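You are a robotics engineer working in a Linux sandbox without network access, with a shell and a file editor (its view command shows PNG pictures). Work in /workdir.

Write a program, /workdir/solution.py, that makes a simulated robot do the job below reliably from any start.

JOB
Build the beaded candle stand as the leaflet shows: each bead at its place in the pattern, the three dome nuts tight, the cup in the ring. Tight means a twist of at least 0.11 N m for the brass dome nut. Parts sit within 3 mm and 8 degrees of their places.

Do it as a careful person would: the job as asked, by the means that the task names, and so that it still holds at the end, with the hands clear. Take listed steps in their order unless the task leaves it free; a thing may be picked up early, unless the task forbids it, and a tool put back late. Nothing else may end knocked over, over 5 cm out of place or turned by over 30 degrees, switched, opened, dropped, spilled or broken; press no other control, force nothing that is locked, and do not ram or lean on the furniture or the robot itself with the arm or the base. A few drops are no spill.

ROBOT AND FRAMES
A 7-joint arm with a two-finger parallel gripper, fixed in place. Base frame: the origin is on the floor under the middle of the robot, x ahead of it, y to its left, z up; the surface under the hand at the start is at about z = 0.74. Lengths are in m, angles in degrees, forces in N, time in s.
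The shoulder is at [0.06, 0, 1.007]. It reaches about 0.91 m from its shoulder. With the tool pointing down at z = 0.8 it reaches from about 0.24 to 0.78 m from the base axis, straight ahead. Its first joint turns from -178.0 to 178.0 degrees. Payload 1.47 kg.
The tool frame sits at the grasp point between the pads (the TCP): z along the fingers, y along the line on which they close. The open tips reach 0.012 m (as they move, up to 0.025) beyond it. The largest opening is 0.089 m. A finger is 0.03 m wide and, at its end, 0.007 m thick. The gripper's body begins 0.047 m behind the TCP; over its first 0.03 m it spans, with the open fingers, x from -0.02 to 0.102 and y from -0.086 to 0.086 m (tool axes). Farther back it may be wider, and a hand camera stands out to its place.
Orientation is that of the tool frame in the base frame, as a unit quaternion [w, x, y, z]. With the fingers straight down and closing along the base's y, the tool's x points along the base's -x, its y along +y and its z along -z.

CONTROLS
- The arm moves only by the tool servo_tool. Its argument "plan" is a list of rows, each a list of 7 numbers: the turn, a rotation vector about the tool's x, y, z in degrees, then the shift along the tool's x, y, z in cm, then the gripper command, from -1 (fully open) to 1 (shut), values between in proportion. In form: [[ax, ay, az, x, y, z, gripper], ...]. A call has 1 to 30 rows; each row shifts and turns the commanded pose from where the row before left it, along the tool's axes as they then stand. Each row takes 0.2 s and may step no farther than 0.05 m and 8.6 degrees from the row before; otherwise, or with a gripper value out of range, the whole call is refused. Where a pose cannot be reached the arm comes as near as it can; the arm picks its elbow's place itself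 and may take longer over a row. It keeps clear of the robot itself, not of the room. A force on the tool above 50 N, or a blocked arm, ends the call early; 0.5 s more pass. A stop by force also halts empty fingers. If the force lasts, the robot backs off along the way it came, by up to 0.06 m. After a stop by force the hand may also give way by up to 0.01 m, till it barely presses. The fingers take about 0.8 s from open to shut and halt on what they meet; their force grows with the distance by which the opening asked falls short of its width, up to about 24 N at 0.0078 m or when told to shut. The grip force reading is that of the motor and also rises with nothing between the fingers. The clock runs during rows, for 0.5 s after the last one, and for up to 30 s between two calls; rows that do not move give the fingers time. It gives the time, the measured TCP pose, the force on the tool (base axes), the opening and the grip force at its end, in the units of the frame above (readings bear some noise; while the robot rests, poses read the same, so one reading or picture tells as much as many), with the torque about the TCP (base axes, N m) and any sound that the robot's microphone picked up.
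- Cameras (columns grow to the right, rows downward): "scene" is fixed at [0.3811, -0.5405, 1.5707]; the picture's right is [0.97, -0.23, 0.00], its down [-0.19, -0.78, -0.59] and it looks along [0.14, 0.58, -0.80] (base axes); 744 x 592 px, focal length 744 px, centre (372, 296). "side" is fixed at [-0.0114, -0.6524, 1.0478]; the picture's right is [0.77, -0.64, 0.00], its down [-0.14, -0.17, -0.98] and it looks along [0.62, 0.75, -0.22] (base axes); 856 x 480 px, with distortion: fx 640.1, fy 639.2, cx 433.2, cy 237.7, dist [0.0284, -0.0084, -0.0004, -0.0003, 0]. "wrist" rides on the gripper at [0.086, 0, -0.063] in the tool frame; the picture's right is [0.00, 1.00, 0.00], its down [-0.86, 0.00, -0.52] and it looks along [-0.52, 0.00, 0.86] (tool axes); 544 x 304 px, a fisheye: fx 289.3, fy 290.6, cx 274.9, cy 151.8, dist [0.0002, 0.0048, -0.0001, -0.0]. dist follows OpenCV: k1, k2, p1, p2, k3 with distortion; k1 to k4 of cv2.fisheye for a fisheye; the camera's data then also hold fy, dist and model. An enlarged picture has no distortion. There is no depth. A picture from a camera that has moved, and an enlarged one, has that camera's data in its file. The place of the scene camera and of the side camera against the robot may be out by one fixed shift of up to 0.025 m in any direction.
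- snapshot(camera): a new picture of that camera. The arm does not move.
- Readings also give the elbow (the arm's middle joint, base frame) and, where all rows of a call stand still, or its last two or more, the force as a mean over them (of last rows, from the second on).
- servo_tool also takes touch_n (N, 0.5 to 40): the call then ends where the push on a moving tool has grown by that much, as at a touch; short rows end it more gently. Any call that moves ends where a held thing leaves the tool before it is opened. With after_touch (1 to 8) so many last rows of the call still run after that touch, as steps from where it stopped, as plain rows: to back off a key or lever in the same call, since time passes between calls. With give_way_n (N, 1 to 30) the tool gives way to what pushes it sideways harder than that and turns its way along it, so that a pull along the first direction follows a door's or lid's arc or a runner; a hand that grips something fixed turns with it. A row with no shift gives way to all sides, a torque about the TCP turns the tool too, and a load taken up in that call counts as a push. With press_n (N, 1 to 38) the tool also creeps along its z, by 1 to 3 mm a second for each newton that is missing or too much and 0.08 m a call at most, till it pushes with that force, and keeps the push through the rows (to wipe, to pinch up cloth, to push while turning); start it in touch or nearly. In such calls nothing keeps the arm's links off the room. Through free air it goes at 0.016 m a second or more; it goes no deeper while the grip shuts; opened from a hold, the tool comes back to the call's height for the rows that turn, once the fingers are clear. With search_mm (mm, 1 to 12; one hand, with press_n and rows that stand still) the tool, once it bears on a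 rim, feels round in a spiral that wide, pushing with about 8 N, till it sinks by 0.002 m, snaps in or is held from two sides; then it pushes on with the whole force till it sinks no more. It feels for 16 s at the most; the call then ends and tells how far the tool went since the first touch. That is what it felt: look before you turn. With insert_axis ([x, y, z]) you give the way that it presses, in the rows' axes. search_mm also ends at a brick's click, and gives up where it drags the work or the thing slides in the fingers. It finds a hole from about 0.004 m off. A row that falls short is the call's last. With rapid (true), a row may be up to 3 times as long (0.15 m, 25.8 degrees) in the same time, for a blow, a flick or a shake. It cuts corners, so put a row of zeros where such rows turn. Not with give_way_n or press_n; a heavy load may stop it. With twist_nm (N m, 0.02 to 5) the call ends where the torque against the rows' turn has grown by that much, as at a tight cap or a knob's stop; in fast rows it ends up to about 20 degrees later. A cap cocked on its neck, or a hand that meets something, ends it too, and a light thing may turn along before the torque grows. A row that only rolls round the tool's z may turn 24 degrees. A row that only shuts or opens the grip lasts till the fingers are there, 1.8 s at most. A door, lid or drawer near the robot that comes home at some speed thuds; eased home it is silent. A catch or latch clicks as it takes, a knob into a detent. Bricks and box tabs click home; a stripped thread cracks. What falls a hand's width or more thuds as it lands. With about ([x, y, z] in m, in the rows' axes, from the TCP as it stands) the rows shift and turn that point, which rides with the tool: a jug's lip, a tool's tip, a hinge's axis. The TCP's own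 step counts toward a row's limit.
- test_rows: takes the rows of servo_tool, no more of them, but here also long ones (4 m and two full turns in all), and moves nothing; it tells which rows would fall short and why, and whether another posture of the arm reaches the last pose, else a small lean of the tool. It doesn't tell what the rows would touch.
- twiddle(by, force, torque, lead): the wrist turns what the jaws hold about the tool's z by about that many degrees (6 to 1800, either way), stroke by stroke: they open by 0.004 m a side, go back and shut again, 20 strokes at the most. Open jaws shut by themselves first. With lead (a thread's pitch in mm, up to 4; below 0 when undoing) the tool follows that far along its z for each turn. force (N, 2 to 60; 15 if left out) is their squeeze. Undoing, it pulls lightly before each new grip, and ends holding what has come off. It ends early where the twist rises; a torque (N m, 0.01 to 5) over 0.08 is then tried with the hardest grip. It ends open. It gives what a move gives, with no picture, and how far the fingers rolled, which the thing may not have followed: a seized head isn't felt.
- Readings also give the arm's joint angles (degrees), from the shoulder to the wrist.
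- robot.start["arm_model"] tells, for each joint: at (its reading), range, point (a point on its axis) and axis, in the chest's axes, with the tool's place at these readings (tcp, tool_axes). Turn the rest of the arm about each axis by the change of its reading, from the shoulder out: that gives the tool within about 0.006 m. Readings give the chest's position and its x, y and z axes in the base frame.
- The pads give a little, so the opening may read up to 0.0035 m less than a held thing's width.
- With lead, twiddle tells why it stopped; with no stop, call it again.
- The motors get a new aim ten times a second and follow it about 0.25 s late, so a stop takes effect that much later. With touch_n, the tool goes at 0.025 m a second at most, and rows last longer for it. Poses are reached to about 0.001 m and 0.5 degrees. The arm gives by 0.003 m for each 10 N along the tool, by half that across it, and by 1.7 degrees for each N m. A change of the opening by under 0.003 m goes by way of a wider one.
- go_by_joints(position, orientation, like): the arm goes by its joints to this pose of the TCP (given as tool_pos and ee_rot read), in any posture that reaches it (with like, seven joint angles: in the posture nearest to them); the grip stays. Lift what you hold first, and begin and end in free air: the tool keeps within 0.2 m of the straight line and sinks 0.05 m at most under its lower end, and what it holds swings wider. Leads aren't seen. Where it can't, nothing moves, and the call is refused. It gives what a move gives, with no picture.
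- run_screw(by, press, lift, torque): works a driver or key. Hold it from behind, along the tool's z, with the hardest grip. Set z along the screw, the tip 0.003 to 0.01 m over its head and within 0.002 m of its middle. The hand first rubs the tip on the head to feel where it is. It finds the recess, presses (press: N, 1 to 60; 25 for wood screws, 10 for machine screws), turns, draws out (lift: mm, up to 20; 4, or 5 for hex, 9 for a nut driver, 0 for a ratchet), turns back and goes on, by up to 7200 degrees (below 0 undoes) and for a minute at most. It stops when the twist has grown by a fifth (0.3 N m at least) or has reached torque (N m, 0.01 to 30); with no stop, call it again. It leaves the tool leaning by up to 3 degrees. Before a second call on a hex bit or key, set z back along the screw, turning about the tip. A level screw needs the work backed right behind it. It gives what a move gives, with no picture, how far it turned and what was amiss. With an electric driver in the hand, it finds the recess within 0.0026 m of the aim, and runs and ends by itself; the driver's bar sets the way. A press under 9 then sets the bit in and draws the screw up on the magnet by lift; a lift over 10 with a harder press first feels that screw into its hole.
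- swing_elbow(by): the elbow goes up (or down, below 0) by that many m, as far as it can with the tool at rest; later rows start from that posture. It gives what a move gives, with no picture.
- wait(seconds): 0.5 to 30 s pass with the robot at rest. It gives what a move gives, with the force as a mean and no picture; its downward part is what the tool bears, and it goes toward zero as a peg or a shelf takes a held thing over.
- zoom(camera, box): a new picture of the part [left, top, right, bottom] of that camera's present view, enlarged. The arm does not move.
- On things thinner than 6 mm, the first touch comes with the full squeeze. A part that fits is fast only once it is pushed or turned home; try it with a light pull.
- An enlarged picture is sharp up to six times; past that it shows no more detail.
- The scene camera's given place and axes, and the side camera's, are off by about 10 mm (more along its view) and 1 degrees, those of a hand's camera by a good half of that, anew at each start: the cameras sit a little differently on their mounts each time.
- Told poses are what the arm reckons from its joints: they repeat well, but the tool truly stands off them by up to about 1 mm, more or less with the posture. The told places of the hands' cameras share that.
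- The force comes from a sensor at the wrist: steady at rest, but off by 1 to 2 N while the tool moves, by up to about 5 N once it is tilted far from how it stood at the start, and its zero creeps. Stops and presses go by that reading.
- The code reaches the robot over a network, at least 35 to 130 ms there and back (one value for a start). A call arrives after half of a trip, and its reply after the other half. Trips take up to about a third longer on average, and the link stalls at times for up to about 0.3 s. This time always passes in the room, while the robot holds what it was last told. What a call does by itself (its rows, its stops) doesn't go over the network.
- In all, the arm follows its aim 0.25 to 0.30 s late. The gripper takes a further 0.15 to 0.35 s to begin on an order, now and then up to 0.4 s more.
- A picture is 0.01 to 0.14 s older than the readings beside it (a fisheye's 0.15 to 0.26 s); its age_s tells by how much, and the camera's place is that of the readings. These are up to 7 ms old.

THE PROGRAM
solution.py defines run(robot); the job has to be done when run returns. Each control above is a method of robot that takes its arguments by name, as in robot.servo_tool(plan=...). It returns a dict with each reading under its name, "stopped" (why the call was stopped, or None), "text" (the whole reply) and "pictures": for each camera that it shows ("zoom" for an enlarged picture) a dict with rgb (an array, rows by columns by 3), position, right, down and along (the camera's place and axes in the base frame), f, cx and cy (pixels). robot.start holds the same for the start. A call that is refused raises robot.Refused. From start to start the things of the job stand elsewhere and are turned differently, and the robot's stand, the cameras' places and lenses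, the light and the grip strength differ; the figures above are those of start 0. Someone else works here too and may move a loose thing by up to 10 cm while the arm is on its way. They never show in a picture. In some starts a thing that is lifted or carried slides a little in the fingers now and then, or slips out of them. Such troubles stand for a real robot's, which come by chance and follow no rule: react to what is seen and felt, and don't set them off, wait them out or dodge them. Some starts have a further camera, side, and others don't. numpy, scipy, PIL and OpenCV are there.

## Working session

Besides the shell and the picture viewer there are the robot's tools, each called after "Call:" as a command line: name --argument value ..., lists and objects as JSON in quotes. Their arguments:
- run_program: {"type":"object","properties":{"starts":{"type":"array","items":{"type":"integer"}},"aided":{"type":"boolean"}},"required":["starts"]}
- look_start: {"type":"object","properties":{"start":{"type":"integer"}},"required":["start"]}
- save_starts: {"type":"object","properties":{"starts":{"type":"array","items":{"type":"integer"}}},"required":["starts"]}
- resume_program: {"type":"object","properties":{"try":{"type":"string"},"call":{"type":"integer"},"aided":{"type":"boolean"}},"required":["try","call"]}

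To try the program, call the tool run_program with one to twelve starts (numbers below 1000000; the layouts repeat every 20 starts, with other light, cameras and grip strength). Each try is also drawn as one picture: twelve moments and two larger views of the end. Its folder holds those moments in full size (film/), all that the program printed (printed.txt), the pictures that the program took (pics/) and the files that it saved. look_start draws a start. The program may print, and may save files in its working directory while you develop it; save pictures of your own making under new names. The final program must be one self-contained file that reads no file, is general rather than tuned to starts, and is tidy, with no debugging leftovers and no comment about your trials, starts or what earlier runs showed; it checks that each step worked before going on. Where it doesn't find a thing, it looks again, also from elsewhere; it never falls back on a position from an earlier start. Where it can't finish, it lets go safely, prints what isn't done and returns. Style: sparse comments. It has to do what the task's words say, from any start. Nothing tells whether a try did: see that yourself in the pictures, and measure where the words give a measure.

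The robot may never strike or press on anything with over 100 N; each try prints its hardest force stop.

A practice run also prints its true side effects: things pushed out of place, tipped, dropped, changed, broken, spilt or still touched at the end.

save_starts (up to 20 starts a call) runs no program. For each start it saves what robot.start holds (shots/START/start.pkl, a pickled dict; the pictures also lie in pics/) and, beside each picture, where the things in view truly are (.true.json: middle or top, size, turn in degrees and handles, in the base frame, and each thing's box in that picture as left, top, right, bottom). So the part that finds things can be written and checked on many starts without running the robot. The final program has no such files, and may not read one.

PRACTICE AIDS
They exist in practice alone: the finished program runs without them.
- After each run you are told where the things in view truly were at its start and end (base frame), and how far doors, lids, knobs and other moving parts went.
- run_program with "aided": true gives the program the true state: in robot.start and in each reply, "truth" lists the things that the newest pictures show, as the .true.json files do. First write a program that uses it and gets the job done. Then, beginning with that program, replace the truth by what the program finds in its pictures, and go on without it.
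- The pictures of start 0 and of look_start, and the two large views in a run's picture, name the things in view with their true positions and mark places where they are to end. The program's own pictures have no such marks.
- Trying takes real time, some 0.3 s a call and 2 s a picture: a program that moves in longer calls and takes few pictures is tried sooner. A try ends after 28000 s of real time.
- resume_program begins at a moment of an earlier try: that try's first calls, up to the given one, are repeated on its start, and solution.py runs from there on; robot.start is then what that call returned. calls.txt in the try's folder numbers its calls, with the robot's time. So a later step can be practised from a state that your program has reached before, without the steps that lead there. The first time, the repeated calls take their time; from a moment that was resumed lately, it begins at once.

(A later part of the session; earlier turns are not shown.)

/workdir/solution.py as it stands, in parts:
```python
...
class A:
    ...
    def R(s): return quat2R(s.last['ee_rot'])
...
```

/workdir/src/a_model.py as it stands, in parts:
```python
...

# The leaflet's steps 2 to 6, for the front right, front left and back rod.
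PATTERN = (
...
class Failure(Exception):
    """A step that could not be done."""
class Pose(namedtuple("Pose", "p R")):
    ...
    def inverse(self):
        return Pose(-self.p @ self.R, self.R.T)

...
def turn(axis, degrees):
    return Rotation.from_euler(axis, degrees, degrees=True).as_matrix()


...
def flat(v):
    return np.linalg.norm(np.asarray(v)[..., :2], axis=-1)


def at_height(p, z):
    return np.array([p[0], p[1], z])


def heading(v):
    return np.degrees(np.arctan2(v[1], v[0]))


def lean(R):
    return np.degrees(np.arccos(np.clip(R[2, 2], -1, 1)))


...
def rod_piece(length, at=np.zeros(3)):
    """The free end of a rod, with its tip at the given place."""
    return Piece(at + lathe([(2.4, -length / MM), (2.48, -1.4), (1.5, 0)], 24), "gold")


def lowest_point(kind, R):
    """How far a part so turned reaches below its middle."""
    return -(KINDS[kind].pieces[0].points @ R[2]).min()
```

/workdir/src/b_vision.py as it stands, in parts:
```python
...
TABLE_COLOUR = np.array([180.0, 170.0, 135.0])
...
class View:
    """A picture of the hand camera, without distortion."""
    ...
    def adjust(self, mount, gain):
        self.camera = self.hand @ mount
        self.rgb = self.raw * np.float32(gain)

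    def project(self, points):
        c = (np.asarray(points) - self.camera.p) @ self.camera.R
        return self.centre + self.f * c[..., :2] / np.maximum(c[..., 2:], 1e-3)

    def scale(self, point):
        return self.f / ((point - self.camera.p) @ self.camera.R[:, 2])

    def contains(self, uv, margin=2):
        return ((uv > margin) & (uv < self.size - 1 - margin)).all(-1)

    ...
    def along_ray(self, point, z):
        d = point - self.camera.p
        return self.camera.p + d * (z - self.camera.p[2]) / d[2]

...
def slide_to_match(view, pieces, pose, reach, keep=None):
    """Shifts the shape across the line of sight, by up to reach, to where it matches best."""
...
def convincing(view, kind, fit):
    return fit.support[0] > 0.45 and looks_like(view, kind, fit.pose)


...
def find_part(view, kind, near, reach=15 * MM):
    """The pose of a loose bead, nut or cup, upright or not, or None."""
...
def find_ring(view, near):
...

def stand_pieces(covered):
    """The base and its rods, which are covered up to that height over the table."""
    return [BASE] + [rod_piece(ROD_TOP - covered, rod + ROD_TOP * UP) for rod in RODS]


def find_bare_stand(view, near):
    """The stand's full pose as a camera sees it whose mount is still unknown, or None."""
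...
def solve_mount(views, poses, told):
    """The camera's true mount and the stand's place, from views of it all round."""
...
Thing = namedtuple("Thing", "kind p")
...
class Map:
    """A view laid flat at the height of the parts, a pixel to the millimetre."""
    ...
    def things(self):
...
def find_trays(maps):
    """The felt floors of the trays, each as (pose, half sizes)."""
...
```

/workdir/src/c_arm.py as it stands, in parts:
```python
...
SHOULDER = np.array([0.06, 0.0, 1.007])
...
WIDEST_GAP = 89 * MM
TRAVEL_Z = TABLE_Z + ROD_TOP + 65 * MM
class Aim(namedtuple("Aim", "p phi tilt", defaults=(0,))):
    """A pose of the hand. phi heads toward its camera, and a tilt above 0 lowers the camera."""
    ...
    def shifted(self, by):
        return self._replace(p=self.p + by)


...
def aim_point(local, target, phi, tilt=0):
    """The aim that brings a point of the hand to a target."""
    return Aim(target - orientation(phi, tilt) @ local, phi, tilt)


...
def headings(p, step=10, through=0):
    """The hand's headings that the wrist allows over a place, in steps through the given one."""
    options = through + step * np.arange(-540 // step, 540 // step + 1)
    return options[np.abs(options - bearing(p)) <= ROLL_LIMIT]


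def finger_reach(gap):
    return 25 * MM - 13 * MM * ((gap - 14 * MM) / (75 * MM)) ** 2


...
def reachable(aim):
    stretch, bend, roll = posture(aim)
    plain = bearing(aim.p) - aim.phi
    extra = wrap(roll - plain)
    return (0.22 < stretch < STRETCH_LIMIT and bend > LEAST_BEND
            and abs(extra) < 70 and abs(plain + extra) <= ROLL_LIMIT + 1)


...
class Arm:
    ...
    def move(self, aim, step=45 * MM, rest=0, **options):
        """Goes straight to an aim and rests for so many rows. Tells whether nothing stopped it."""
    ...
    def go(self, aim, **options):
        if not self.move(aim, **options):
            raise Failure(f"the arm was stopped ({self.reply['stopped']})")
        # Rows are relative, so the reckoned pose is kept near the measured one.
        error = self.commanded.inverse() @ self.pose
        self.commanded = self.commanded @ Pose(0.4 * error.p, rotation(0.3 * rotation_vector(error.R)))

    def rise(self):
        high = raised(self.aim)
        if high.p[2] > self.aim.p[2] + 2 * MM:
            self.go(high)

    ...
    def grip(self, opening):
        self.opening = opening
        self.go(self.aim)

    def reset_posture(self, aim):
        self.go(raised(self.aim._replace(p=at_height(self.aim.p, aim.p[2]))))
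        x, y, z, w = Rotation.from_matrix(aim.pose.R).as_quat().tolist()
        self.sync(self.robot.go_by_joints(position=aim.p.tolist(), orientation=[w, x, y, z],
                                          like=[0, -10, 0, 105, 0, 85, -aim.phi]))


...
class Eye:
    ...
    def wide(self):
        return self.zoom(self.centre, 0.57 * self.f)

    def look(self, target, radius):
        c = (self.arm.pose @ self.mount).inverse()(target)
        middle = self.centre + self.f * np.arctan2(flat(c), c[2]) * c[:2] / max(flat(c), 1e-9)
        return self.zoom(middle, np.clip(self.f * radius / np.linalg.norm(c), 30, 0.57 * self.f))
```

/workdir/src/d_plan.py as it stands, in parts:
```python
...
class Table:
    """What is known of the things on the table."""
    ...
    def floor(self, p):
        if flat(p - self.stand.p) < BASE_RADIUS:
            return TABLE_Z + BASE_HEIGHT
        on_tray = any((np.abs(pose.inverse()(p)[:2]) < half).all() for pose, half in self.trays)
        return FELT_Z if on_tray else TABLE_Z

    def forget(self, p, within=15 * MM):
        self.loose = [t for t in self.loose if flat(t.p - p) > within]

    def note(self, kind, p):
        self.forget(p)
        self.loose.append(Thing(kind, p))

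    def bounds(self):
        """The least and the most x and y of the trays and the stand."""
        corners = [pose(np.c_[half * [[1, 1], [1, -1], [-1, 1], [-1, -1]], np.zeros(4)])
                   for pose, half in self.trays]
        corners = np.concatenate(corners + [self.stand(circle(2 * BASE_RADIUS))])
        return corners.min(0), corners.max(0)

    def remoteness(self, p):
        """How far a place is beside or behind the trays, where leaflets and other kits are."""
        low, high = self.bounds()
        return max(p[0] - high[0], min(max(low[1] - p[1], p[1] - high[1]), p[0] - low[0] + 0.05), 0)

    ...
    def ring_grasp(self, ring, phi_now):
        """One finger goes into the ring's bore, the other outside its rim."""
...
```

```bash
cd /workdir; sed -i 's/0.22 < stretch/0.15 < stretch/' src/c_arm.py
python3 - <<'E'
p='/workdir/src/b_vision.py'; s=open(p).read()
s=s.replace('''def stand_pieces(covered):''','''def clear_of_fingers(view, gap):
    """A test of which points the fingers neither hide nor touch in the picture."""
    to_hand = view.hand.inverse()
    eye = to_hand(view.camera.p)

    def keep(points):
        points = to_hand(points)
        x, y, z = (points + np.linspace(0, 0.8, 60)[:, None, None] * (eye - points)).T
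        out = np.abs(y) - gap / 2
        hidden = ((np.abs(x) < 18 * MM) & (out > -0.3 * MM) & (out < 16 * MM)
                  & (z < finger_reach(gap) + 2 * MM))
        return ~hidden.any(1)

    return keep


def find_held(view, kind, held, gap):
    """The pose in the hand of the part between the fingers, or None."""
    spread = (5, 2, 2, 3, 6, 20) if kind != "ring" else (5, 2, 3, 3, 3, 3)
    fit = fit_part(view, kind, view.hand @ held, spread, 8 * MM, view.hand.R,
                   clear_of_fingers(view, gap))
    return view.hand.inverse() @ fit.pose if convincing(view, kind, fit) else None


def find_tip(view, near, free):
    """The tip of a rod that is bare over the given length, or None."""
    length = min(free, 30 * MM)
    pieces = [rod_piece(length)]

    def keep(points):
        return points[:, 2] > points[:, 2].max() - 0.9 * length

    pose = Pose(near, np.eye(3))
    for reach in (6 * MM, 2 * MM):
        pose = slide_to_match(view, pieces, pose, reach, keep)
    pose = Pose(view.along_ray(pose.p, near[2]), pose.R)
    fit = fit_shape(view, pieces, pose, (5, 5, 0.01, 0.5, 0.5, 0.01), 2.5 * MM, keep=keep)
    return fit.pose.p if fit.support[0] > 0.5 else None


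def stand_pieces(covered):''')
open(p,'w').write(s)
E
cat > src/e_job.py <<'E'


# ---------------------------------------------------------------- the job

SURVEY_Z = TABLE_Z + 0.35
LOOK_HEIGHT = 55 * MM
HOVER = 12 * MM
PALM = 41 * MM
TOUCH_N = 4.0
ROD_NAMES = ("front right", "front left", "back")
BEAD_HEIGHT = 18 * MM
RING_SEAT = BASE_HEIGHT + len(PATTERN) * BEAD_HEIGHT
RING_TOP = RING_SEAT + 8 * MM


class Job:
    def __init__(self, robot):
        self.robot = robot
        self.arm = Arm(robot)
        self.eye = Eye(robot, self.arm)
        self.table = Table()
        self.kind = self.held = None

    # ---- looking

    def overviews(self, x=0.55):
        for y, phi in ((0, 90), (-0.235, 90), (0, -90), (0.235, -90)):
            self.arm.travel(Aim(np.array([x, y, SURVEY_Z]), phi))
            yield self.eye.wide()

    def balance_colours(self, view):
        view.adjust(self.eye.mount, np.ones(3))
        chart = Map(view)
        gain = TABLE_COLOUR / np.median(chart.rgb[chart.valid & (Map.GRID[..., 0] < 0.48)], 0)
        self.eye.gain = gain / gain[1]
        view.adjust(self.eye.mount, self.eye.gain)

    def first_sight_of_stand(self):
        for view in self.overviews():
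            self.balance_colours(view)
            for kind, p in Map(view).things():
                if kind == "base":
                    close = self.eye.look(p + 0.04 * UP, 0.12)
                    pose = find_bare_stand(close, at_height(p, TABLE_Z))
                    if pose:
                        return close, pose
        raise Failure("the base is not in sight")

    def calibrate(self):
        """Finds the stand and, by looking at it from all round, how the hand camera sits."""
        self.arm.reset_posture(Aim(np.array([0.5, 0.0, SURVEY_Z]), 90))
        self.eye.mount = self.eye.told
        sights = [self.first_sight_of_stand()]
        middle = sights[0][1].p
        for phi, side in ((130, 0.03), (45, -0.03), (-45, 0.03), (-130, -0.03)):
            self.arm.travel(aim_point([0, side, 0], at_height(middle, TRAVEL_Z), phi))
            view = self.eye.wide()
            pose = find_bare_stand(view, middle)
            if pose:
                sights.append((view, pose))
        if len(sights) < 4:
            raise Failure("the rods could not be made out")
        mount, stand, error = solve_mount(*zip(*sights), self.eye.told)
        if error > 1.5 * MM:
            raise Failure("the views of the stand disagree")
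        self.eye.mount, self.table.stand = mount, stand

    def identify(self, view, kind, near):
        """The kind and pose of a part that rests near a place, or None."""
        lift = 10 * MM if kind == "ring" else 0
        near = view.along_ray(near, self.table.floor(near) + KINDS[kind].half + lift)
        if kind == "ring":
            pose = find_ring(view, near)
            return pose and (kind, pose)
        for name in {"yellow": ("yellow", "nut"), "nut": ("nut", "yellow")}.get(kind, (kind,)):
            pose = find_part(view, name, near, 1.1 * KINDS[name].radius)
            if pose:
                rest = view.along_ray(pose.p, self.table.floor(pose.p) + lowest_point(name, pose.R))
                if np.linalg.norm(rest - pose.p) < 0.07 * np.linalg.norm(rest - view.camera.p):
                    return name, Pose(rest, pose.R)
        return None

    def scan(self, chart, zoom):
        """Notes the loose parts on a map that are not known yet."""
        view = close = chart.view
        for kind, p in chart.things():
            known = self.table.fitted + [t.p for t in self.table.loose]
            if (kind == "base" or p[0] > self.table.bounds()[1][0] + 0.04
                    or any(flat(view.along_ray(p, q[2]) - q) < 12 * MM for q in known)):
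                continue
            margin = KINDS[kind].radius + 12 * MM
            if zoom and (close is view or not close.contains(close.project(p), margin * close.scale(p))):
                close = self.eye.look(p, margin + 0.04)
            part = self.identify(close, kind, p)
            if part:
                self.table.note(part[0], part[1].p)

    def survey(self, x=0.55):
        self.arm.rise()
        self.arm.opening = WIDEST_GAP
        self.table.loose = []
        charts = []
        for view in self.overviews(x):
            charts.append(Map(view))
            trays = find_trays(charts)
            if len(trays) >= len(self.table.trays):
                self.table.trays = trays
            self.scan(charts[-1], zoom=True)

    def choose(self, kind):
        """The place of the handiest part of a kind; looks round again if none is known."""
        for x in (0.55, 0.42, None):
            places = [t.p for t in self.table.loose if t.kind == kind]
            if places:
                return min(places, key=lambda p: flat(p - SHOULDER) + 3 * self.table.remoteness(p))
            if x:
                self.survey(x)
        raise Failure(f"no {kind} part is in sight")

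    # ---- taking parts

    def plan_grasp(self, kind, part):
        phi = self.arm.aim.phi
        grasp = self.table.ring_grasp(part, phi) if kind == "ring" else self.table.grasp(kind, part, phi)
        if not grasp:
            raise Failure(f"there is no room to take the {kind} part")
        return grasp

    def look_closely(self, kind, place):
        """Goes over a part and gives its pose, or None if it is no longer there."""
        grasp = self.plan_grasp(kind, Pose(place, np.eye(3)))
        self.arm.rise()
        self.arm.opening = max(grasp.width + 2 * JAW_SLACK, 0.05)
        self.arm.travel(self.over(grasp.aim, kind))
        view = self.eye.look(place, KINDS[kind].radius + 0.04)
        part = self.identify(view, kind, place)
        self.table.forget(place)
        if part:
            self.table.note(part[0], part[1].p)
        self.scan(Map(view), zoom=False)
        return part[1] if part and part[0] == kind else None

    @staticmethod
    def over(aim, kind):
        return aim.shifted((2 if kind == "ring" else 1) * LOOK_HEIGHT * UP)

    def pick(self, kind):
        """One try at lifting a part; tells whether the hand has it."""
        part = self.look_closely(kind, self.choose(kind))
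        if not part:
            return False
        aim, width = self.plan_grasp(kind, part)
        arm, above = self.arm, self.over(aim, kind)
        arm.opening = width + 2 * JAW_SLACK
        if abs(aim.phi - arm.aim.phi) + abs(aim.tilt - arm.aim.tilt) > 20:
            arm.travel(above)
        else:
            arm.go(above, rest=1)
        if arm.move(aim, rest=1, touch_n=TOUCH_N):
            self.kind, self.held = kind, arm.pose.inverse() @ part
            arm.grip(0)
            if -4.5 * MM < arm.gap - width < 1.5 * MM:
                self.table.forget(part.p)
                if kind != "ring":
                    self.held.p[1] = 0
                arm.go(above, step=20 * MM)
                return True
            self.release()
        self.table.forget(part.p)
        arm.go(above, step=20 * MM)
        return False

    def holding(self):
        return self.kind is not None and self.arm.gap > 8 * MM

    def release(self):
        self.arm.grip(min(self.arm.gap + 2 * JAW_SLACK + MM, WIDEST_GAP))
        self.kind = self.held = None

    def put_down(self):
        """Sets what the hand holds on a free spot of the table."""
        aim = self.table.put_down(self.kind, self.held, self.arm.aim)
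        if not aim:
            raise Failure("there is no free spot on the table")
        self.arm.travel(aim.shifted(25 * MM * UP))
        self.arm.move(aim, step=3 * MM, touch_n=TOUCH_N)
        self.table.note(self.kind, (self.arm.pose @ self.held).p)
        self.release()
        self.arm.go(self.arm.aim.shifted(30 * MM * UP), step=10 * MM)

    def fetch(self, kind):
        """Gets a part upright into the upright hand, by way of the table where need be."""
        for _ in range(8):
            if self.pick(kind):
                centred = kind in BEADS or kind == "ring" or abs(self.held.p[0]) < 2 * MM
                if self.arm.aim.tilt == 0 and lean(-self.held.R) < UPRIGHT and centred:
                    return
                self.put_down()
        raise Failure(f"the {kind} part could not be taken")

    # ---- building

    def on_rod(self, rod, height):
        return self.table.stand(RODS[rod] + height * UP)

    def rod_headings(self, rod):
        """Headings from which no other rod is behind this one, the clearest background first."""
        tip = self.on_rod(rod, ROD_TOP)

        def clutter(phi):
            behind = tip - turn("z", phi) @ [0.11, 0, 0]
            room = [flat(t.p - behind) - KINDS[t.kind].radius for t in self.table.loose]
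            return abs(phi) / 6000 - min(room + [0.05])

        return sorted(headings(tip, 60, heading(self.table.stand.R[:, 0])), key=clutter)

    def line_up(self, rod, covered):
        """Brings the held part over a rod. Gives the aim at which it is level with the tip."""
        half = KINDS[self.kind].half
        for phi in self.rod_headings(rod)[:3]:
            tip = self.on_rod(rod, ROD_TOP)
            self.arm.travel(aim_point(self.held.p, tip + (half + HOVER) * UP, phi))
            view = self.eye.look(tip + 8 * MM * UP, 32 * MM)
            held = find_held(view, self.kind, self.held, 2 * KINDS[self.kind].radius)
            tip = find_tip(view, tip, ROD_TOP - covered)
            if held and tip is not None:
                self.held = held
                if lean(-held.R) > UPRIGHT:
                    raise Failure("the part sits askew in the fingers")
                aim = aim_point(held(-half * UP), tip, phi)
                self.arm.go(aim.shifted(4 * MM * UP), step=4 * MM, rest=1)
                return aim
        raise Failure("the part and the rod's tip could not be made out")

    def sits(self, kind, place, within=3 * MM):
        """Whether a part is seen at a place on the stand, from one of several sides."""
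        phi_now = self.arm.aim.phi
        for phi in sorted(headings(place, 60, phi_now), key=lambda a: abs(a - phi_now))[:3]:
            self.arm.travel(aim_point([-0.03, 0, 0], at_height(place, TRAVEL_Z), phi))
            view = self.eye.look(place, KINDS[kind].radius + 0.02)
            fit = fit_part(view, kind, Pose(place, np.eye(3)), (1, 1, 3, 0.3, 0.3, 20), 3 * MM)
            if convincing(view, kind, fit) and np.linalg.norm(fit.pose.p - place) < within:
                return True
        return False

    def thread_bead(self, level, rod):
        kind = PATTERN[level][rod]
        covered = BASE_HEIGHT + level * BEAD_HEIGHT
        self.fetch(kind)
        aim = self.line_up(rod, covered)
        zero = self.arm.force
        travel = min(ROD_TOP - covered - MM, self.held.p[2] + BEAD_HEIGHT / 2 + PALM)
        for depth in (12 * MM, travel):
            ok = self.arm.move(aim.shifted(-depth * UP), rest=2, touch_n=TOUCH_N)
            print("   depth", round(depth / MM), ok, (self.arm.force - zero).round(1))
            if not ok and aim.p[2] - self.arm.pose.p[2] < 10 * MM:
                raise Failure("the bead did not go onto the rod")
        self.release()
        place = self.on_rod(rod, covered + BEAD_HEIGHT / 2)
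        self.table.fitted.append(place)
        print("   sits", self.sits(kind, place))

    def steps(self):
        yield "finding the stand", self.calibrate, ()
        yield "finding the parts", self.survey, ()
        for level, colours in enumerate(PATTERN):
            for rod, colour in enumerate(colours):
                yield f"{colour} bead on the {ROD_NAMES[rod]} rod", self.thread_bead, (level, rod)

    def recover(self):
        self.arm.rise()
        if self.holding():
            self.put_down()
        self.kind = self.held = None

    def attempt(self, name, step, arguments):
        for _ in range(4):
            try:
                self.recover()
                step(*arguments)
                return True
            except (Failure, self.robot.Refused) as trouble:
                print(f"{name}: {trouble}")
        return False


def run(robot):
    job = Job(robot)
    steps = list(job.steps())
    while steps and job.attempt(*steps[0]):
        steps.pop(0)
    if steps:
        print("Not done: " + "; ".join(name for name, _, _ in steps))
E
cat > src/z_dev.py <<'E'


# ---- DEV HOOKS
import pickle, traceback, sys
np.set_printoptions(suppress=True, linewidth=200, precision=4)
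RESUME = None
STOP = 99
AFTER = None
_LOG = []
_trace = open('trace.txt', 'w')
_print = print
def T(*a):
    _print(*a, file=_trace); _trace.flush()
def print(*a):
    T('##', *a)
    if not str(a[0]).startswith('  '): _print(*a)

class Proxy:
    def __init__(s, r, n=0):
        s._r = r; s.n = n; s.start = r.start; s.Refused = r.Refused; s.truth = None
    def __getattr__(s, name):
        f = getattr(s._r, name)
        def call(**kw):
            s.n += 1
            out = f(**kw)
            if out.get('truth'): s.truth = out['truth']
            if name in ('zoom', 'snapshot'): return out
            w, x, y, z = out['ee_rot']; R = Rotation.from_quat([x, y, z, w]).as_matrix()
            T(s.n, name, len(kw.get('plan', [])), {k: v for k, v in kw.items() if k != 'plan'} or '', 't', out['clock'], out['tool_pos'], 'phi %.1f tilt %.1f' % (heading(R[:, 0]), -np.degrees(np.arcsin(R[2, 0]))),
              'F', out['ft_force'], 'M', out['ft_torque'], 'gap', out['finger_gap'], out['finger_force'], 'j3,7', out['joint angles'][2], out['joint angles'][6], out['stopped'] or '',
              {k: v for k, v in out.items() if k not in ('stopped', 'clock', 'tool_pos', 'ee_rot', 'ft_force', 'ft_torque', 'finger_gap', 'finger_force', 'joint angles', 'elbow', 'chest position', 'chest axes', 'text', 'pictures', 'truth') and not k.startswith('joints allow')} or '')
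            if name == 'twiddle' or 'press_n' in kw: T('   TEXT', out['text'][:700])
            return out
        return call

def _plain(x):
    if isinstance(x, Pose): return ('Pose', x.p.copy(), x.R.copy())
    if isinstance(x, View): return ('View', x.n, _plain(x.hand), _plain(x.hand.inverse() @ x.camera), x.gain_)
    if isinstance(x, (list, tuple)): return [_plain(y) for y in x]
    return None if callable(x) else x
def _show(x):
    if isinstance(x, Pose): return f'{x.p} lean {lean(x.R):.1f} to {heading(x.R[:,2]):.0f} yaw {heading(x.R[:,0]):.1f}'
    if isinstance(x, View): return f'pic{x.n}'
    if isinstance(x, (list, tuple)): return '(' + ', '.join(_show(y) for y in x) + ')'
    return '' if callable(x) else str(x)
_last = [None]
_fs = fit_shape
def fit_shape(*a, **k):
    _last[0] = _fs(*a, **k); return _last[0]
_fp = fit_part
def fit_part(*a, **k):
    _last[0] = _fp(*a, **k)
    if sys._getframe(1).f_code.co_name == 'sits': T('   sits', _show(a[:3]), '->', _show(_last[0])); _LOG.append(('sits', _plain(a), _plain(_last[0])))
    return _last[0]
def _spy(name):
    f = globals()[name]
    def g(*a, **k):
        out = f(*a, **k)
        T('  ', name, _show(a[:3]) if name != 'solve_mount' else '', '->', _show(out), _last[0].support.round(2)); _LOG.append((name, _plain(a), _plain(out)))
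        return out
    globals()[name] = g
for _n in [n for n in list(globals()) if n.startswith('find_') and n not in ('find_edges', 'find_trays')] + ['solve_mount']: _spy(_n)
_adj = View.adjust
def _adjust(s, mount, gain): s.gain_ = np.array(gain); _adj(s, mount, gain)
View.adjust = _adjust
_z = Eye.zoom
def _zoom(s, *a):
    v = _z(s, *a); v.n = s.robot.n; _LOG.append(('view', [_plain(v)], s.robot.truth)); return v
Eye.zoom = _zoom

def _unplain(x):
    if isinstance(x, tuple) and x[0] == 'Pose': return Pose(x[1], x[2])
    return [_unplain(y) for y in x] if isinstance(x, list) else x

_att = Job.attempt
_CK = {}
def _attempt(s, name, step, arguments):
    i = [n for n, _, _ in s.steps()].index(name) if name in [n for n, _, _ in s.steps()] else 98
    if RESUME and i < RESUME[1]: return True
    if RESUME and i == RESUME[1]:
        c = pickle.load(open(f'/workdir/runs/{RESUME[0]}/ck.pkl', 'rb'))[i]
        for k, v in c['table'].items(): setattr(s.table, k, _unplain(v))
        s.table.loose = [Thing(*t) for t in s.table.loose]
        s.eye.told, s.eye.mount, s.eye.gain = _unplain(c['eye']); s.arm.opening = c['opening']
    _CK[i] = dict(call=s.robot.n, table={k: _plain(v) for k, v in vars(s.table).items()}, eye=_plain([s.eye.told, s.eye.mount, s.eye.gain]), opening=s.arm.opening)
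    pickle.dump(_CK, open('ck.pkl', 'wb'))
    if STOP <= i < 98: return True
    T('== step', i, name, 'call', s.robot.n)
    ok = _att(s, name, step, arguments)
    if i == 1: T('loose', sorted((t.kind, t.p.round(3).tolist()) for t in s.table.loose), _show(s.table.trays))
    return ok
Job.attempt = _attempt
_init = Job.__init__
_JOB = []
def _jinit(s, robot): _init(s, robot); _JOB.append(s)
Job.__init__ = _jinit

_run = run
def run(robot):
    n = pickle.load(open(f'/workdir/runs/{RESUME[0]}/ck.pkl', 'rb'))[RESUME[1]]['call'] if RESUME else 0
    px = Proxy(robot, n)
    try:
        _run(px)
        s = _JOB[0]
        _CK[len(list(s.steps()))] = dict(call=s.robot.n, table={k: _plain(v) for k, v in vars(s.table).items()}, eye=_plain([s.eye.told, s.eye.mount, s.eye.gain]), opening=s.arm.opening)
        pickle.dump(_CK, open('ck.pkl', 'wb'))
        if AFTER: AFTER(s)
    except Exception:
        print(traceback.format_exc()[-1500:])
    finally:
        pickle.dump(_LOG, open('log.pkl', 'wb')); _trace.close()
E
cat > build.sh <<'E'
#!/bin/bash
# ./build.sh final | ./build.sh dev ['extra python']
cd /workdir
cat src/[a-e]_*.py > solution.py
if [ "$1" = dev ]; then cat src/z_dev.py >> solution.py; echo "$2" >> solution.py; fi
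python3 -m py_compile solution.py && wc -l solution.py
E
chmod +x build.sh; ./build.sh dev 'STOP=5'
```

```text
1359 solution.py
```

Call:
run_program --starts '[0]'

```text
start 0: the program ran to its end; ended at 147 s after 117 calls; force stops 0; side effects: none; picture: runs/008_start0/film.png
truly, at the start (base frame, m): brown wooden bead middle [0.79, 0.128, 0.757], turned -90.0 degrees; brown wooden bead middle [0.49, 0.112, 0.749], turned -55.0 degrees; brown wooden bead middle [0.682, 0.17, 0.757], turned -179.0 degrees; red round bead middle [0.632, 0.102, 0.757], turned 127.0 degrees; yellow round bead middle [0.434, 0.11, 0.749], turned -55.0 degrees; blue round bead middle [0.648, 0.361, 0.749], turned -157.0 degrees; blue round bead middle [0.719, 0.309, 0.749], turned 128.0 degrees; red round bead middle [0.79, 0.185, 0.757], turned -90.0 degrees; yellow round bead middle [0.574, 0.154, 0.757], turned 91.0 degrees; yellow round bead middle [0.627, 0.212, 0.757], turned 79.0 degrees; blue round bead middle [0.777, 0.259, 0.757], turned -179.0 degrees; red round bead middle [0.739, 0.102, 0.757], turned 67.0 degrees; white faceted bead middle [0.682, 0.128, 0.757], turned -90.0 degrees; white faceted bead middle [0.736, 0.185, 0.757], turned -90.0 degrees; white faceted bead middle [0.672, 0.27, 0.757], turned -170.0 degrees; wooden top ring middle [0.742, -0.22, 0.762], turned -90.0 degrees
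truly, at the end (base frame, m): brown wooden bead middle [0.709, -0.02, 0.768], turned 94.0 degrees; brown wooden bead middle [0.631, -0.065, 0.768], turned -28.0 degrees; brown wooden bead middle [0.63, 0.025, 0.768], turned -104.0 degrees; red round bead middle [0.632, 0.102, 0.757], turned 127.0 degrees; yellow round bead middle [0.434, 0.11, 0.749], turned -55.0 degrees; blue round bead middle [0.648, 0.361, 0.749], turned -157.0 degrees; blue round bead middle [0.719, 0.309, 0.749], turned 128.0 degrees; red round bead middle [0.79, 0.185, 0.757], turned -90.0 degrees; yellow round bead middle [0.574, 0.154, 0.757], turned 91.0 degrees; yellow round bead middle [0.627, 0.212, 0.757], turned 79.0 degrees; blue round bead middle [0.777, 0.259, 0.757], turned -179.0 degrees; red round bead middle [0.739, 0.102, 0.757], turned 67.0 degrees; white faceted bead middle [0.682, 0.128, 0.757], turned -90.0 degrees; white faceted bead middle [0.736, 0.185, 0.757], turned -90.0 degrees; white faceted bead middle [0.672, 0.27, 0.757], turned -170.0 degrees; wooden top ring middle [0.742, -0.22, 0.762], turned -90.0 degrees
```

```bash
cd /workdir
cut -c1-190 runs/008_start0/trace.txt | grep -v "servo_tool.*{}" | awk 'NR<=62' | grep -v servo_tool; grep loose runs/008_start0/trace.txt
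```

```text
== step 0 finding the stand call 1
3 go_by_joints 0 {'position': [0.5, 0.0, 1.0899999999999999], 'orientation': [0.0, 0.7071067811865477, 0.7071067811865475, 0.0], 'like': [0, -10, 0, 105, 0, 85, -90]} t 2.9 [0.4998, -0.0009,
   find_bare_stand (pic6, [ 0.657 -0.016  0.74 ]) -> [ 0.6553 -0.0153  0.7412] lean 0.3 to -169 yaw -0.1 [0.73 0.97 0.55 0.99]
   find_bare_stand (pic8, [ 0.6553 -0.0153  0.7412]) -> [ 0.652  -0.0183  0.7413] lean 0.4 to -153 yaw 0.0 [0.85 0.97 0.52 0.99]
   find_bare_stand (pic10, [ 0.6553 -0.0153  0.7412]) -> [ 0.6587 -0.0138  0.7413] lean 0.3 to 173 yaw 0.2 [0.95 0.97 0.99 0.49]
   find_bare_stand (pic12, [ 0.6553 -0.0153  0.7412]) -> [ 0.663  -0.0206  0.7418] lean 0.1 to 128 yaw -0.1 [0.95 0.98 0.98 0.37]
   find_bare_stand (pic14, [ 0.6553 -0.0153  0.7412]) -> [ 0.657  -0.0253  0.7414] lean 0.1 to -23 yaw -0.1 [0.86 0.6  0.93 0.99]
   solve_mount  -> ([ 0.0814  0.0039 -0.0626] lean 31.3 to -180 yaw 89.8, [ 0.6574 -0.0197  0.74  ] lean 0.0 to 0 yaw 0.2, 0.00023926918959101163) [0.86 0.6  0.93 0.99]
== step 1 finding the parts call 14
   find_part (pic18, nut, [ 0.5318 -0.0419  0.749 ]) -> [ 0.5304 -0.0471  0.7359] lean 0.1 to 6 yaw 17.2 [0.69]
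   find_part (pic19, white, [ 0.7273 -0.1386  0.749 ]) -> None [0.44 0.   0.   0.   0.  ]
   find_part (pic19, white, [ 0.7595 -0.1376  0.749 ]) -> None [0.43 0.   0.   0.   0.  ]
   find_ring (pic22, [ 0.7441 -0.2193  0.762 ]) -> [ 0.7426 -0.219   0.7632] lean 0.6 to -50 yaw 0.3 [0.9  0.91 0.95 0.93 0.94]
   find_part (pic23, cup, [ 0.6372 -0.1859  0.765 ]) -> [ 0.6362 -0.1857  0.7546] lean 0.3 to 156 yaw -0.4 [0.58]
   find_part (pic24, nut, [ 0.3968 -0.2598  0.749 ]) -> [ 0.3977 -0.2592  0.7555] lean 0.1 to 67 yaw 2.8 [0.85]
   find_part (pic25, nut, [ 0.5678 -0.232   0.757 ]) -> [ 0.5696 -0.2378  0.7355] lean 0.1 to 98 yaw -17.8 [0.81]
   find_part (pic26, yellow, [ 0.632  -0.2735  0.757 ]) -> [ 0.6359 -0.2792  0.7426] lean 0.2 to 123 yaw 6.9 [0.9  0.78 0.  ]
   find_part (pic27, nut, [ 0.7505 -0.4008  0.749 ]) -> [ 0.749  -0.3963  0.7545] lean 65.4 to -0 yaw -33.4 [0.23]
   find_part (pic30, yellow, [0.4332 0.1104 0.749 ]) -> [0.4332 0.1117 0.7451] lean 0.3 to 111 yaw 3.8 [0.91 0.96 0.  ]
   find_part (pic31, yellow, [0.5742 0.1598 0.749 ]) -> [0.5744 0.1557 0.7549] lean 0.2 to 66 yaw -0.7 [0.97 0.97 0.  ]
   find_part (pic32, red, [0.6347 0.1064 0.749 ]) -> [0.6334 0.1044 0.7532] lean 0.1 to 22 yaw 6.4 [0.91 0.95 0.  ]
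   find_part (pic33, red, [0.7445 0.1074 0.749 ]) -> [0.7412 0.1044 0.7544] lean 0.2 to 43 yaw 3.3 [0.9  0.96 0.  ]
   find_part (pic34, red, [0.7948 0.191  0.749 ]) -> [0.7972 0.1933 0.7473] lean 0.1 to 170 yaw 0.1 [0.88 0.97 0.  ]
   find_part (pic35, brown, [0.4906 0.1124 0.749 ]) -> [0.4913 0.1092 0.7541] lean 0.1 to -99 yaw -1.7 [0.93 0.99 0.  ]
   find_part (pic36, brown, [0.685  0.1769 0.749 ]) -> [0.6809 0.1679 0.7618] lean 0.1 to -108 yaw 2.4 [0.81 0.99 0.  ]
   find_part (pic37, brown, [0.7959 0.1346 0.749 ]) -> [0.7877 0.1266 0.7626] lean 0.1 to -125 yaw 20.8 [0.79 0.99 0.  ]
   find_part (pic38, white, [0.687  0.1346 0.749 ]) -> [0.6841 0.131  0.7533] lean 0.2 to 97 yaw 0.8 [0.98 1.   0.67 0.   0.  ]
   find_part (pic39, white, [0.8533 0.1417 0.749 ]) -> None [0.42 0.08 0.33 0.   0.  ]
   find_part (pic42, yellow, [0.628  0.2123 0.757 ]) -> [0.6277 0.2126 0.7575] lean 0.1 to -8 yaw -0.3 [0.99 0.99 0.  ]
   find_part (pic43, blue, [0.6488 0.3615 0.749 ]) -> [0.6517 0.3679 0.7372] lean 0.2 to -165 yaw -0.1 [1.  0.9 0. ]
   find_part (pic44, blue, [0.7203 0.3102 0.749 ]) -> [0.7251 0.3149 0.7369] lean 0.2 to -177 yaw -2.8 [0.99 0.9  0.  ]
   find_part (pic45, blue, [0.7791 0.2597 0.757 ]) -> [0.781  0.2617 0.7526] lean 0.1 to -18 yaw -2.6 [0.86 0.96 0.  ]
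   find_part (pic46, white, [0.6744 0.2705 0.757 ]) -> [0.6741 0.2719 0.7539] lean 0.1 to 118 yaw 10.0 [1.   0.99 0.67 0.   0.  ]
   find_part (pic47, white, [0.7396 0.1836 0.757 ]) -> [0.739  0.1863 0.7541] lean 0.1 to 92 yaw -0.1 [1.   0.99 0.67 0.   0.  ]
loose [('blue', [0.649, 0.362, 0.749]), ('blue', [0.72, 0.31, 0.749]), ('blue', [0.778, 0.261, 0.757]), ('brown', [0.491, 0.112, 0.749]), ('brown', [0.685, 0.176, 0.749]), ('brown', [0.796, 
== step 2 brown bead on the front right rod call 47
   find_part (pic50, brown, [0.4906 0.1117 0.749 ]) -> [0.4902 0.1111 0.7513] lean 0.2 to -45 yaw -0.5 [0.86 0.99 0.  ]
   find_held (pic58, brown, [-0.0007  0.      0.0179] lean 179.7 to -45 yaw -89.4) -> [0.0006 0.     0.0162] lean 178.9 to -155 yaw -90.3 [0.82 0.99 0.  ]
   find_tip (pic58, [ 0.6316 -0.0648  0.8645], 0.1052) -> [ 0.6311 -0.0646  0.8645] [0.87]
##    depth 12 True [ 0.2 -0.3  0.1]
loose [('blue', [0.649, 0.362, 0.749]), ('blue', [0.72, 0.31, 0.749]), ('blue', [0.778, 0.261, 0.757]), ('brown', [0.491, 0.112, 0.749]), ('brown', [0.685, 0.176, 0.749]), ('brown', [0.796, 0.134, 0.749]), ('cup', [0.634, -0.185, 0.765]), ('nut', [0.395, -0.261, 0.749]), ('nut', [0.531, -0.043, 0.749]), ('nut', [0.569, -0.233, 0.757]), ('nut', [0.75, -0.397, 0.753]), ('red', [0.634, 0.106, 0.749]), ('red', [0.744, 0.107, 0.749]), ('red', [0.796, 0.192, 0.749]), ('ring', [0.743, -0.219, 0.763]), ('white', [0.673, 0.271, 0.757]), ('white', [0.686, 0.133, 0.749]), ('white', [0.738, 0.186, 0.757]), ('yellow', [0.434, 0.11, 0.749]), ('yellow', [0.575, 0.159, 0.749]), ('yellow', [0.628, 0.213, 0.757]), ('yellow', [0.633, -0.275, 0.757])] (([0.682  0.1855 0.752 ] lean 0.0 to 0 yaw 0.0, [0.138  0.0935]), ([ 0.6823 -0.2185  0.752 ] lean 0.0 to 0 yaw 0.3, [0.1383 0.0887]))
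```

```bash
cd /workdir; sed -n '/== step 2/,$p' runs/008_start0/trace.txt | sed 's/servo_tool//; s/M \[[^]]*\]//' | cut -c1-170; tail -3 runs/008_start0/calls.txt; ls runs/008_start0/pics | tail -4
```

```text
== step 2 brown bead on the front right rod call 47
48  5  t 41.2 [0.491, 0.1115, 0.9303] phi -89.8 tilt 0.2 F [0.0, 0.2, 0.1]  gap 0.0499 0.0 j3,7 -28.1 105.3  
49  5  t 42.7 [0.4909, 0.1116, 0.8217] phi -90.3 tilt -0.1 F [0.2, 0.1, -0.1]  gap 0.0499 0.1 j3,7 -26.5 100.1  {'mean force': [0.27, 0.2, -0.64]}
   find_part (pic50, brown, [0.4906 0.1117 0.749 ]) -> [0.4902 0.1111 0.7513] lean 0.2 to -45 yaw -0.5 [0.86 0.99 0.  ]
51  2  t 44.5 [0.4905, 0.1125, 0.8219] phi -89.9 tilt -0.1 F [0.2, 0.2, -0.1]  gap 0.0319 0.1 j3,7 -26.4 99.8  
52  3 {'touch_n': 4.0} t 47.4 [0.4904, 0.1118, 0.7669] phi -89.9 tilt -0.1 F [0.1, 0.0, -0.2]  gap 0.0319 0.0 j3,7 -25.9 93.4  
53  1  t 48.6 [0.4904, 0.1118, 0.7669] phi -89.9 tilt -0.1 F [0.1, 0.1, -0.1]  gap 0.0223 23.5 j3,7 -25.9 93.4  {'mean force': [0.02, 0.1, -0.04]}
54  3  t 49.8 [0.4899, 0.1126, 0.8224] phi -89.9 tilt -0.1 F [-0.1, 0.1, -0.1]  gap 0.0223 23.8 j3,7 -29.5 99.3  
55  3  t 51.0 [0.4901, 0.1125, 0.9294] phi -89.9 tilt -0.2 F [0.2, 0.1, -0.3]  gap 0.0223 24.2 j3,7 -29.6 105.9  
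56  6  t 52.9 [0.6319, -0.0662, 0.9286] phi -60.3 tilt 0.3 F [0.0, 0.0, 0.1]  gap 0.0223 23.4 j3,7 -32.8 44.0  
57  3  t 54.0 [0.6315, -0.0656, 0.9036] phi -59.8 tilt 0.2 F [0.0, 0.1, -0.1]  gap 0.0223 23.9 j3,7 -32.0 42.9  {'mean force': [-0.06, -0.1, -0.49]}
   find_held (pic58, brown, [-0.0007  0.      0.0179] lean 179.7 to -45 yaw -89.4) -> [0.0006 0.     0.0162] lean 178.9 to -155 yaw -90.3 [0.82 0.99 0.  ]
   find_tip (pic58, [ 0.6316 -0.0648  0.8645], 0.1052) -> [ 0.6311 -0.0646  0.8645] [0.87]
59  4  t 55.5 [0.6312, -0.0636, 0.8939] phi -59.8 tilt 0.2 F [-0.1, 0.0, -0.3]  gap 0.0223 23.9 j3,7 -31.7 42.9  
60  3 {'touch_n': 4.0} t 57.2 [0.6302, -0.0645, 0.877] phi -59.8 tilt 0.2 F [0.1, -0.3, -0.2]  gap 0.0223 24.1 j3,7 -32.9 41.6  {'mean force': [0.1, -0.31, -0.21]}
##    depth 12 True [ 0.2 -0.3  0.1]
61  4 {'touch_n': 4.0} t 60.3 [0.6308, -0.0644, 0.8228] phi -59.8 tilt 0.2 F [-0.1, -0.2, -0.4]  gap 0.0223 23.7 j3,7 -30.5 39.8  {'mean force': [0.1, -0.38, -0.2]}
##    depth 66 True [ 0.  -0.2 -0.1]
62  1  t 61.5 [0.6308, -0.0644, 0.823] phi -59.8 tilt 0.2 F [0.0, 0.0, -0.1]  gap 0.0325 0.1 j3,7 -30.5 39.8  {'mean force': [-0.14, -0.16, -0.19]}
63  3  t 62.8 [0.6301, -0.0642, 0.9301] phi -59.8 tilt 0.1 F [-0.1, 0.0, 0.0]  gap 0.0325 0.0 j3,7 -33.3 43.6  
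64  3  t 64.0 [0.6466, -0.0905, 0.9294] phi -59.7 tilt 0.2 F [0.0, 0.1, -0.2]  gap 0.0325 0.1 j3,7 -32.8 40.6  {'mean force': [0.12, -0.08, -0.25]}
   sits (pic65, brown, [ 0.6316 -0.0648  0.7683] lean 0.0 to 0 yaw 0.0) -> ([ 0.6321 -0.0654  0.771 ] lean 0.4 to -115 yaw 3.4, [0.7921 0.3031 0.    ], 0.3572352714067341
##    sits True
== step 3 brown bead on the front left rod call 65
66  6  t 65.8 [0.6858, 0.1758, 0.9292] phi -80.1 tilt -0.5 F [0.3, -0.3, 0.0]  gap 0.0496 0.1 j3,7 -30.5 85.8  
67  5  t 67.4 [0.6852, 0.1767, 0.8206] phi -79.9 tilt -0.0 F [0.1, 0.0, -0.2]  gap 0.0496 0.0 j3,7 -27.6 83.6  {'mean force': [0.08, -0.11, -0.46]}
   find_part (pic68, brown, [0.6859 0.1713 0.757 ]) -> [0.6822 0.1698 0.7593] lean 0.2 to -130 yaw -1.0 [0.92 0.99 0.  ]
69  2  t 68.6 [0.6819, 0.1713, 0.8296] phi -79.9 tilt -0.0 F [-0.1, 0.1, -0.2]  gap 0.0316 0.1 j3,7 -28.0 83.2  
70  3 {'touch_n': 4.0} t 71.5 [0.6818, 0.171, 0.7749] phi -79.9 tilt -0.0 F [0.2, 0.0, 0.0]  gap 0.0316 0.0 j3,7 -27.9 81.3  
71  1  t 72.7 [0.6819, 0.171, 0.775] phi -79.9 tilt -0.0 F [0.0, 0.1, -0.2]  gap 0.0229 23.6 j3,7 -27.9 81.3  {'mean force': [0.04, 0.01, -0.07]}
72  3  t 73.9 [0.6815, 0.1712, 0.8304] phi -79.9 tilt -0.1 F [-0.1, -0.2, 0.0]  gap 0.0229 24.2 j3,7 -29.3 82.7  
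73  3  t 75.2 [0.6821, 0.171, 0.9292] phi -79.9 tilt -0.0 F [0.1, -0.1, -0.2]  gap 0.0229 23.8 j3,7 -30.7 85.0  
74  11  t 78.0 [0.6317, 0.0259, 0.9298] phi -0.1 tilt 0.1 F [0.1, 0.2, -0.3]  gap 0.0229 23.8 j3,7 -21.2 -3.1  
75  3  t 79.2 [0.631, 0.0255, 0.9035] phi -0.1 tilt 0.2 F [-0.1, 0.0, -0.2]  gap 0.0229 24.1 j3,7 -20.8 -3.5  {'mean force': [0.27, -0.01, -0.46]}
   find_held (pic76, brown, [-0.0001  0.      0.0179] lean 179.9 to -16 yaw -78.9) -> [0.0013 0.0001 0.0162] lean 178.9 to 170 yaw -75.4 [0.83 0.96 0.  ]
   find_tip (pic76, [0.6313 0.0253 0.8645], 0.1052) -> [0.6311 0.0251 0.8645] [0.93]
77  4  t 80.6 [0.6298, 0.0252, 0.8932] phi 0.3 tilt 0.2 F [-0.1, 0.2, 0.0]  gap 0.0229 23.7 j3,7 -22.8 -5.0  
78  3 {'touch_n': 4.0} t 82.2 [0.6296, 0.0253, 0.8776] phi 0.3 tilt 0.1 F [1.7, -0.1, -0.8]  gap 0.0229 24.2 j3,7 -22.4 -5.3  {'mean force': [1.63, -0.11, -0.61]}
##    depth 12 True [ 1.8 -0.3 -0.8]
79  4 {'touch_n': 4.0} t 85.3 [0.6294, 0.0255, 0.823] phi 0.3 tilt 0.2 F [-0.1, 0.1, 0.0]  gap 0.0229 23.6 j3,7 -20.7 -6.6  {'mean force': [0.07, 0.16, -0.13]}
##    depth 66 True [ 0.  -0.1  0. ]
80  1  t 86.5 [0.6295, 0.0255, 0.823] phi 0.3 tilt 0.2 F [0.0, 0.1, 0.2]  gap 0.0329 0.1 j3,7 -20.7 -6.6  {'mean force': [-0.06, 0.07, 0.05]}
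81  3  t 87.7 [0.6288, 0.0248, 0.9295] phi 0.3 tilt -0.2 F [0.1, 0.0, -0.4]  gap 0.0329 0.1 j3,7 -22.2 -3.8  
82  3  t 88.9 [0.661, 0.0254, 0.9295] phi 0.3 tilt -0.2 F [-0.1, 0.0, -0.2]  gap 0.0329 0.0 j3,7 -21.3 -4.6  {'mean force': [0.19, 0.15, 0.18]}
   sits (pic83, brown, [0.6313 0.0253 0.7683] lean 0.0 to 0 yaw 0.0) -> ([0.6312 0.0253 0.7703] lean 0.4 to -0 yaw 2.4, [0.8552 0.1052 0.    ], 0.34911589302814927)
##    sits True
== step 4 brown bead on the back rod call 83
84  23  t 94.3 [0.7734, 0.1301, 0.9295] phi 170.1 tilt 9.9 F [0.2, 0.1, -0.1]  gap 0.0496 0.1 j3,7 8.2 -155.1  
85  5  t 96.0 [0.7928, 0.1347, 0.8245] phi 169.9 tilt 9.9 F [0.3, -0.2, -0.5]  gap 0.0496 0.0 j3,7 7.9 -154.0  {'mean force': [0.37, 0.07, -0.6]}
   find_part (pic86, brown, [0.7901 0.1351 0.757 ]) -> [0.7888 0.1285 0.7576] lean 0.1 to -59 yaw 13.6 [0.83 0.99 0.  ]
87  3  t 97.5 [0.7861, 0.1296, 0.8327] phi 160.0 tilt 9.9 F [0.3, 0.0, -0.1]  gap 0.0316 0.0 j3,7 5.7 -143.9  
88  3 {'touch_n': 4.0} t 100.4 [0.7856, 0.1298, 0.7773] phi 160.0 tilt 9.9 F [0.2, -0.1, -0.2]  gap 0.0316 0.0 j3,7 5.6 -143.0  
89  1  t 101.8 [0.7855, 0.1298, 0.7772] phi 160.0 tilt 9.9 F [0.2, -0.1, -0.2]  gap 0.0229 24.2 j3,7 5.6 -143.0  {'mean force': [0.14, -0.03, -0.07]}
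90  3  t 103.1 [0.7856, 0.1304, 0.8322] phi 160.1 tilt 10.1 F [0.1, 0.1, -0.1]  gap 0.0229 24.3 j3,7 6.0 -143.4  
91  3  t 105.2 [0.7712, 0.1268, 0.9289] phi 160.1 tilt 10.2 F [0.2, 0.0, -0.2]  gap 0.0229 24.4 j3,7 7.0 -144.5  
92  8  t 108.1 [0.4579, 0.2026, 0.9307] phi 160.0 tilt 10.1 F [0.3, 0.2, 0.1]  gap 0.0229 23.6 j3,7 12.6 -124.8  
93  5  t 109.7 [0.4558, 0.2015, 0.7948] phi 159.9 tilt 9.8 F [0.0, 0.0, -0.1]  gap 0.0229 23.5 j3,7 11.3 -113.2  {'mean force': [0.43, 0.36, -0.45]}
94  9 {'touch_n': 4.0} t 112.0 [0.4569, 0.2016, 0.7696] phi 159.9 tilt 9.8 F [0.2, 0.1, 0.0]  gap 0.0229 24.1 j3,7 9.5 -109.6  
95  1  t 113.2 [0.457, 0.2016, 0.7697] phi 159.9 tilt 9.8 F [0.2, 0.1, 0.0]  gap 0.0329 0.0 j3,7 9.5 -109.6  {'mean force': [0.19, 0.16, -0.13]}
96  4  t 114.6 [0.4562, 0.2017, 0.7999] phi 159.9 tilt 9.8 F [0.0, 0.1, 0.0]  gap 0.0329 0.1 j3,7 12.0 -113.8  
97  3  t 115.8 [0.4558, 0.201, 0.9291] phi 159.9 tilt 10.3 F [0.2, 0.1, -0.5]  gap 0.0329 0.1 j3,7 14.0 -124.9  
98  2  t 116.8 [0.4604, 0.2009, 0.9299] phi 160.0 tilt -0.1 F [-0.3, 0.5, -0.2]  gap 0.0496 0.0 j3,7 11.5 -133.8  
99  5  t 118.3 [0.4607, 0.2002, 0.8224] phi 160.0 tilt -0.1 F [0.0, 0.3, 0.0]  gap 0.0496 0.0 j3,7 11.4 -131.4  {'mean force': [0.1, 0.36, -0.44]}
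   find_part (pic100, brown, [0.4607 0.2002 0.749 ]) -> [0.4605 0.2001 0.7512] lean 0.1 to -166 yaw 10.6 [0.74 0.99 0.  ]
101  2  t 120.0 [0.4617, 0.2, 0.8225] phi 160.0 tilt -0.1 F [-0.2, 0.2, -0.3]  gap 0.0316 0.0 j3,7 11.3 -131.5  
102  3 {'touch_n': 4.0} t 123.0 [0.4621, 0.1991, 0.7669] phi 160.0 tilt 0.2 F [-0.3, -0.1, 0.0]  gap 0.0316 0.1 j3,7 10.1 -128.8  
103  1  t 124.4 [0.462, 0.1991, 0.7669] phi 160.0 tilt 0.2 F [-0.2, 0.0, 0.2]  gap 0.0229 23.5 j3,7 10.1 -128.8  {'mean force': [-0.17, -0.01, 0.08]}
104  3  t 125.5 [0.4614, 0.1998, 0.8227] phi 160.0 tilt 0.2 F [-0.1, 0.0, -0.3]  gap 0.0229 24.2 j3,7 11.9 -130.9  
105  3  t 126.7 [0.4608, 0.1995, 0.9292] phi 160.1 tilt -0.0 F [-0.4, 0.3, -0.1]  gap 0.0229 23.6 j3,7 12.4 -134.0  
106  22  t 131.7 [0.7095, -0.0187, 0.9298] phi 0.2 tilt -0.3 F [0.0, 0.3, 0.3]  gap 0.0229 23.8 j3,7 -14.6 -6.6  
107  3  t 132.8 [0.7092, -0.0199, 0.9036] phi 0.3 tilt -0.1 F [-0.1, 0.4, -0.3]  gap 0.0229 23.7 j3,7 -14.2 -7.0  {'mean force': [0.01, -0.01, -0.52]}
   find_held (pic108, brown, [0.0006 0.     0.0179] lean 179.8 to -135 yaw 149.4) -> [0.0017 0.0002 0.0163] lean 178.6 to 179 yaw 151.5 [0.8  0.97 0.  ]
   find_tip (pic108, [ 0.7094 -0.0195  0.8645], 0.1052) -> [ 0.7099 -0.02    0.8645] [0.89]
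109  4  t 134.3 [0.7077, -0.0194, 0.8937] phi 0.3 tilt -0.1 F [-0.1, 0.3, -0.2]  gap 0.0229 23.8 j3,7 -14.1 -7.1  
110  3 {'touch_n': 4.0} t 135.9 [0.708, -0.0197, 0.8775] phi 0.3 tilt -0.1 F [0.0, 0.1, -0.1]  gap 0.0229 24.1 j3,7 -13.9 -7.2  {'mean force': [-0.14, 0.3, -0.19]}
##    depth 12 True [ 0.1 -0.2  0.1]
111  4 {'touch_n': 4.0} t 139.1 [0.7081, -0.0196, 0.8232] phi 0.3 tilt 0.2 F [0.0, 0.1, 0.0]  gap 0.0229 23.7 j3,7 -13.0 -7.7  {'mean force': [-0.06, 0.12, -0.09]}
##    depth 66 True [ 0.1 -0.2  0.2]
112  1  t 140.8 [0.7081, -0.0196, 0.8233] phi 0.3 tilt 0.2 F [-0.1, 0.3, -0.2]  gap 0.0329 0.1 j3,7 -13.0 -7.7  {'mean force': [-0.02, 0.18, -0.09]}
113  3  t 142.7 [0.7079, -0.0191, 0.9291] phi 0.3 tilt 0.2 F [0.1, 0.1, 0.0]  gap 0.0329 0.0 j3,7 -13.5 -6.5  
114  3  t 143.9 [0.7391, -0.02, 0.9294] phi 0.3 tilt 0.2 F [-0.1, 0.1, 0.0]  gap 0.0329 0.0 j3,7 -12.6 -5.8  {'mean force': [0.31, 0.4, 0.08]}
   sits (pic115, brown, [ 0.7094 -0.0195  0.7683] lean 0.0 to 0 yaw 0.0) -> ([ 0.7104 -0.0199  0.7711] lean 0.4 to -22 yaw -0.3, [0.8696 0.1032 0.    ], 0.362797858921140
116  11  t 146.7 [0.724, -0.0455, 0.9289] phi -60.2 tilt 0.0 F [0.0, 0.1, 0.0]  gap 0.0329 0.1 j3,7 -22.4 48.8  {'mean force': [0.01, 0.08, -0.11]}
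   sits (pic117, brown, [ 0.7094 -0.0195  0.7683] lean 0.0 to 0 yaw 0.0) -> ([ 0.7098 -0.0207  0.7708] lean 0.4 to -80 yaw -5.0, [0.8137 0.2391 0.    ], 0.355784266114174
##    sits True
115 143.9 s zoom
116 146.7 s servo_tool
117 146.8 s zoom
135_zoom.json
135_zoom.png
138_zoom.json
138_zoom.png
```

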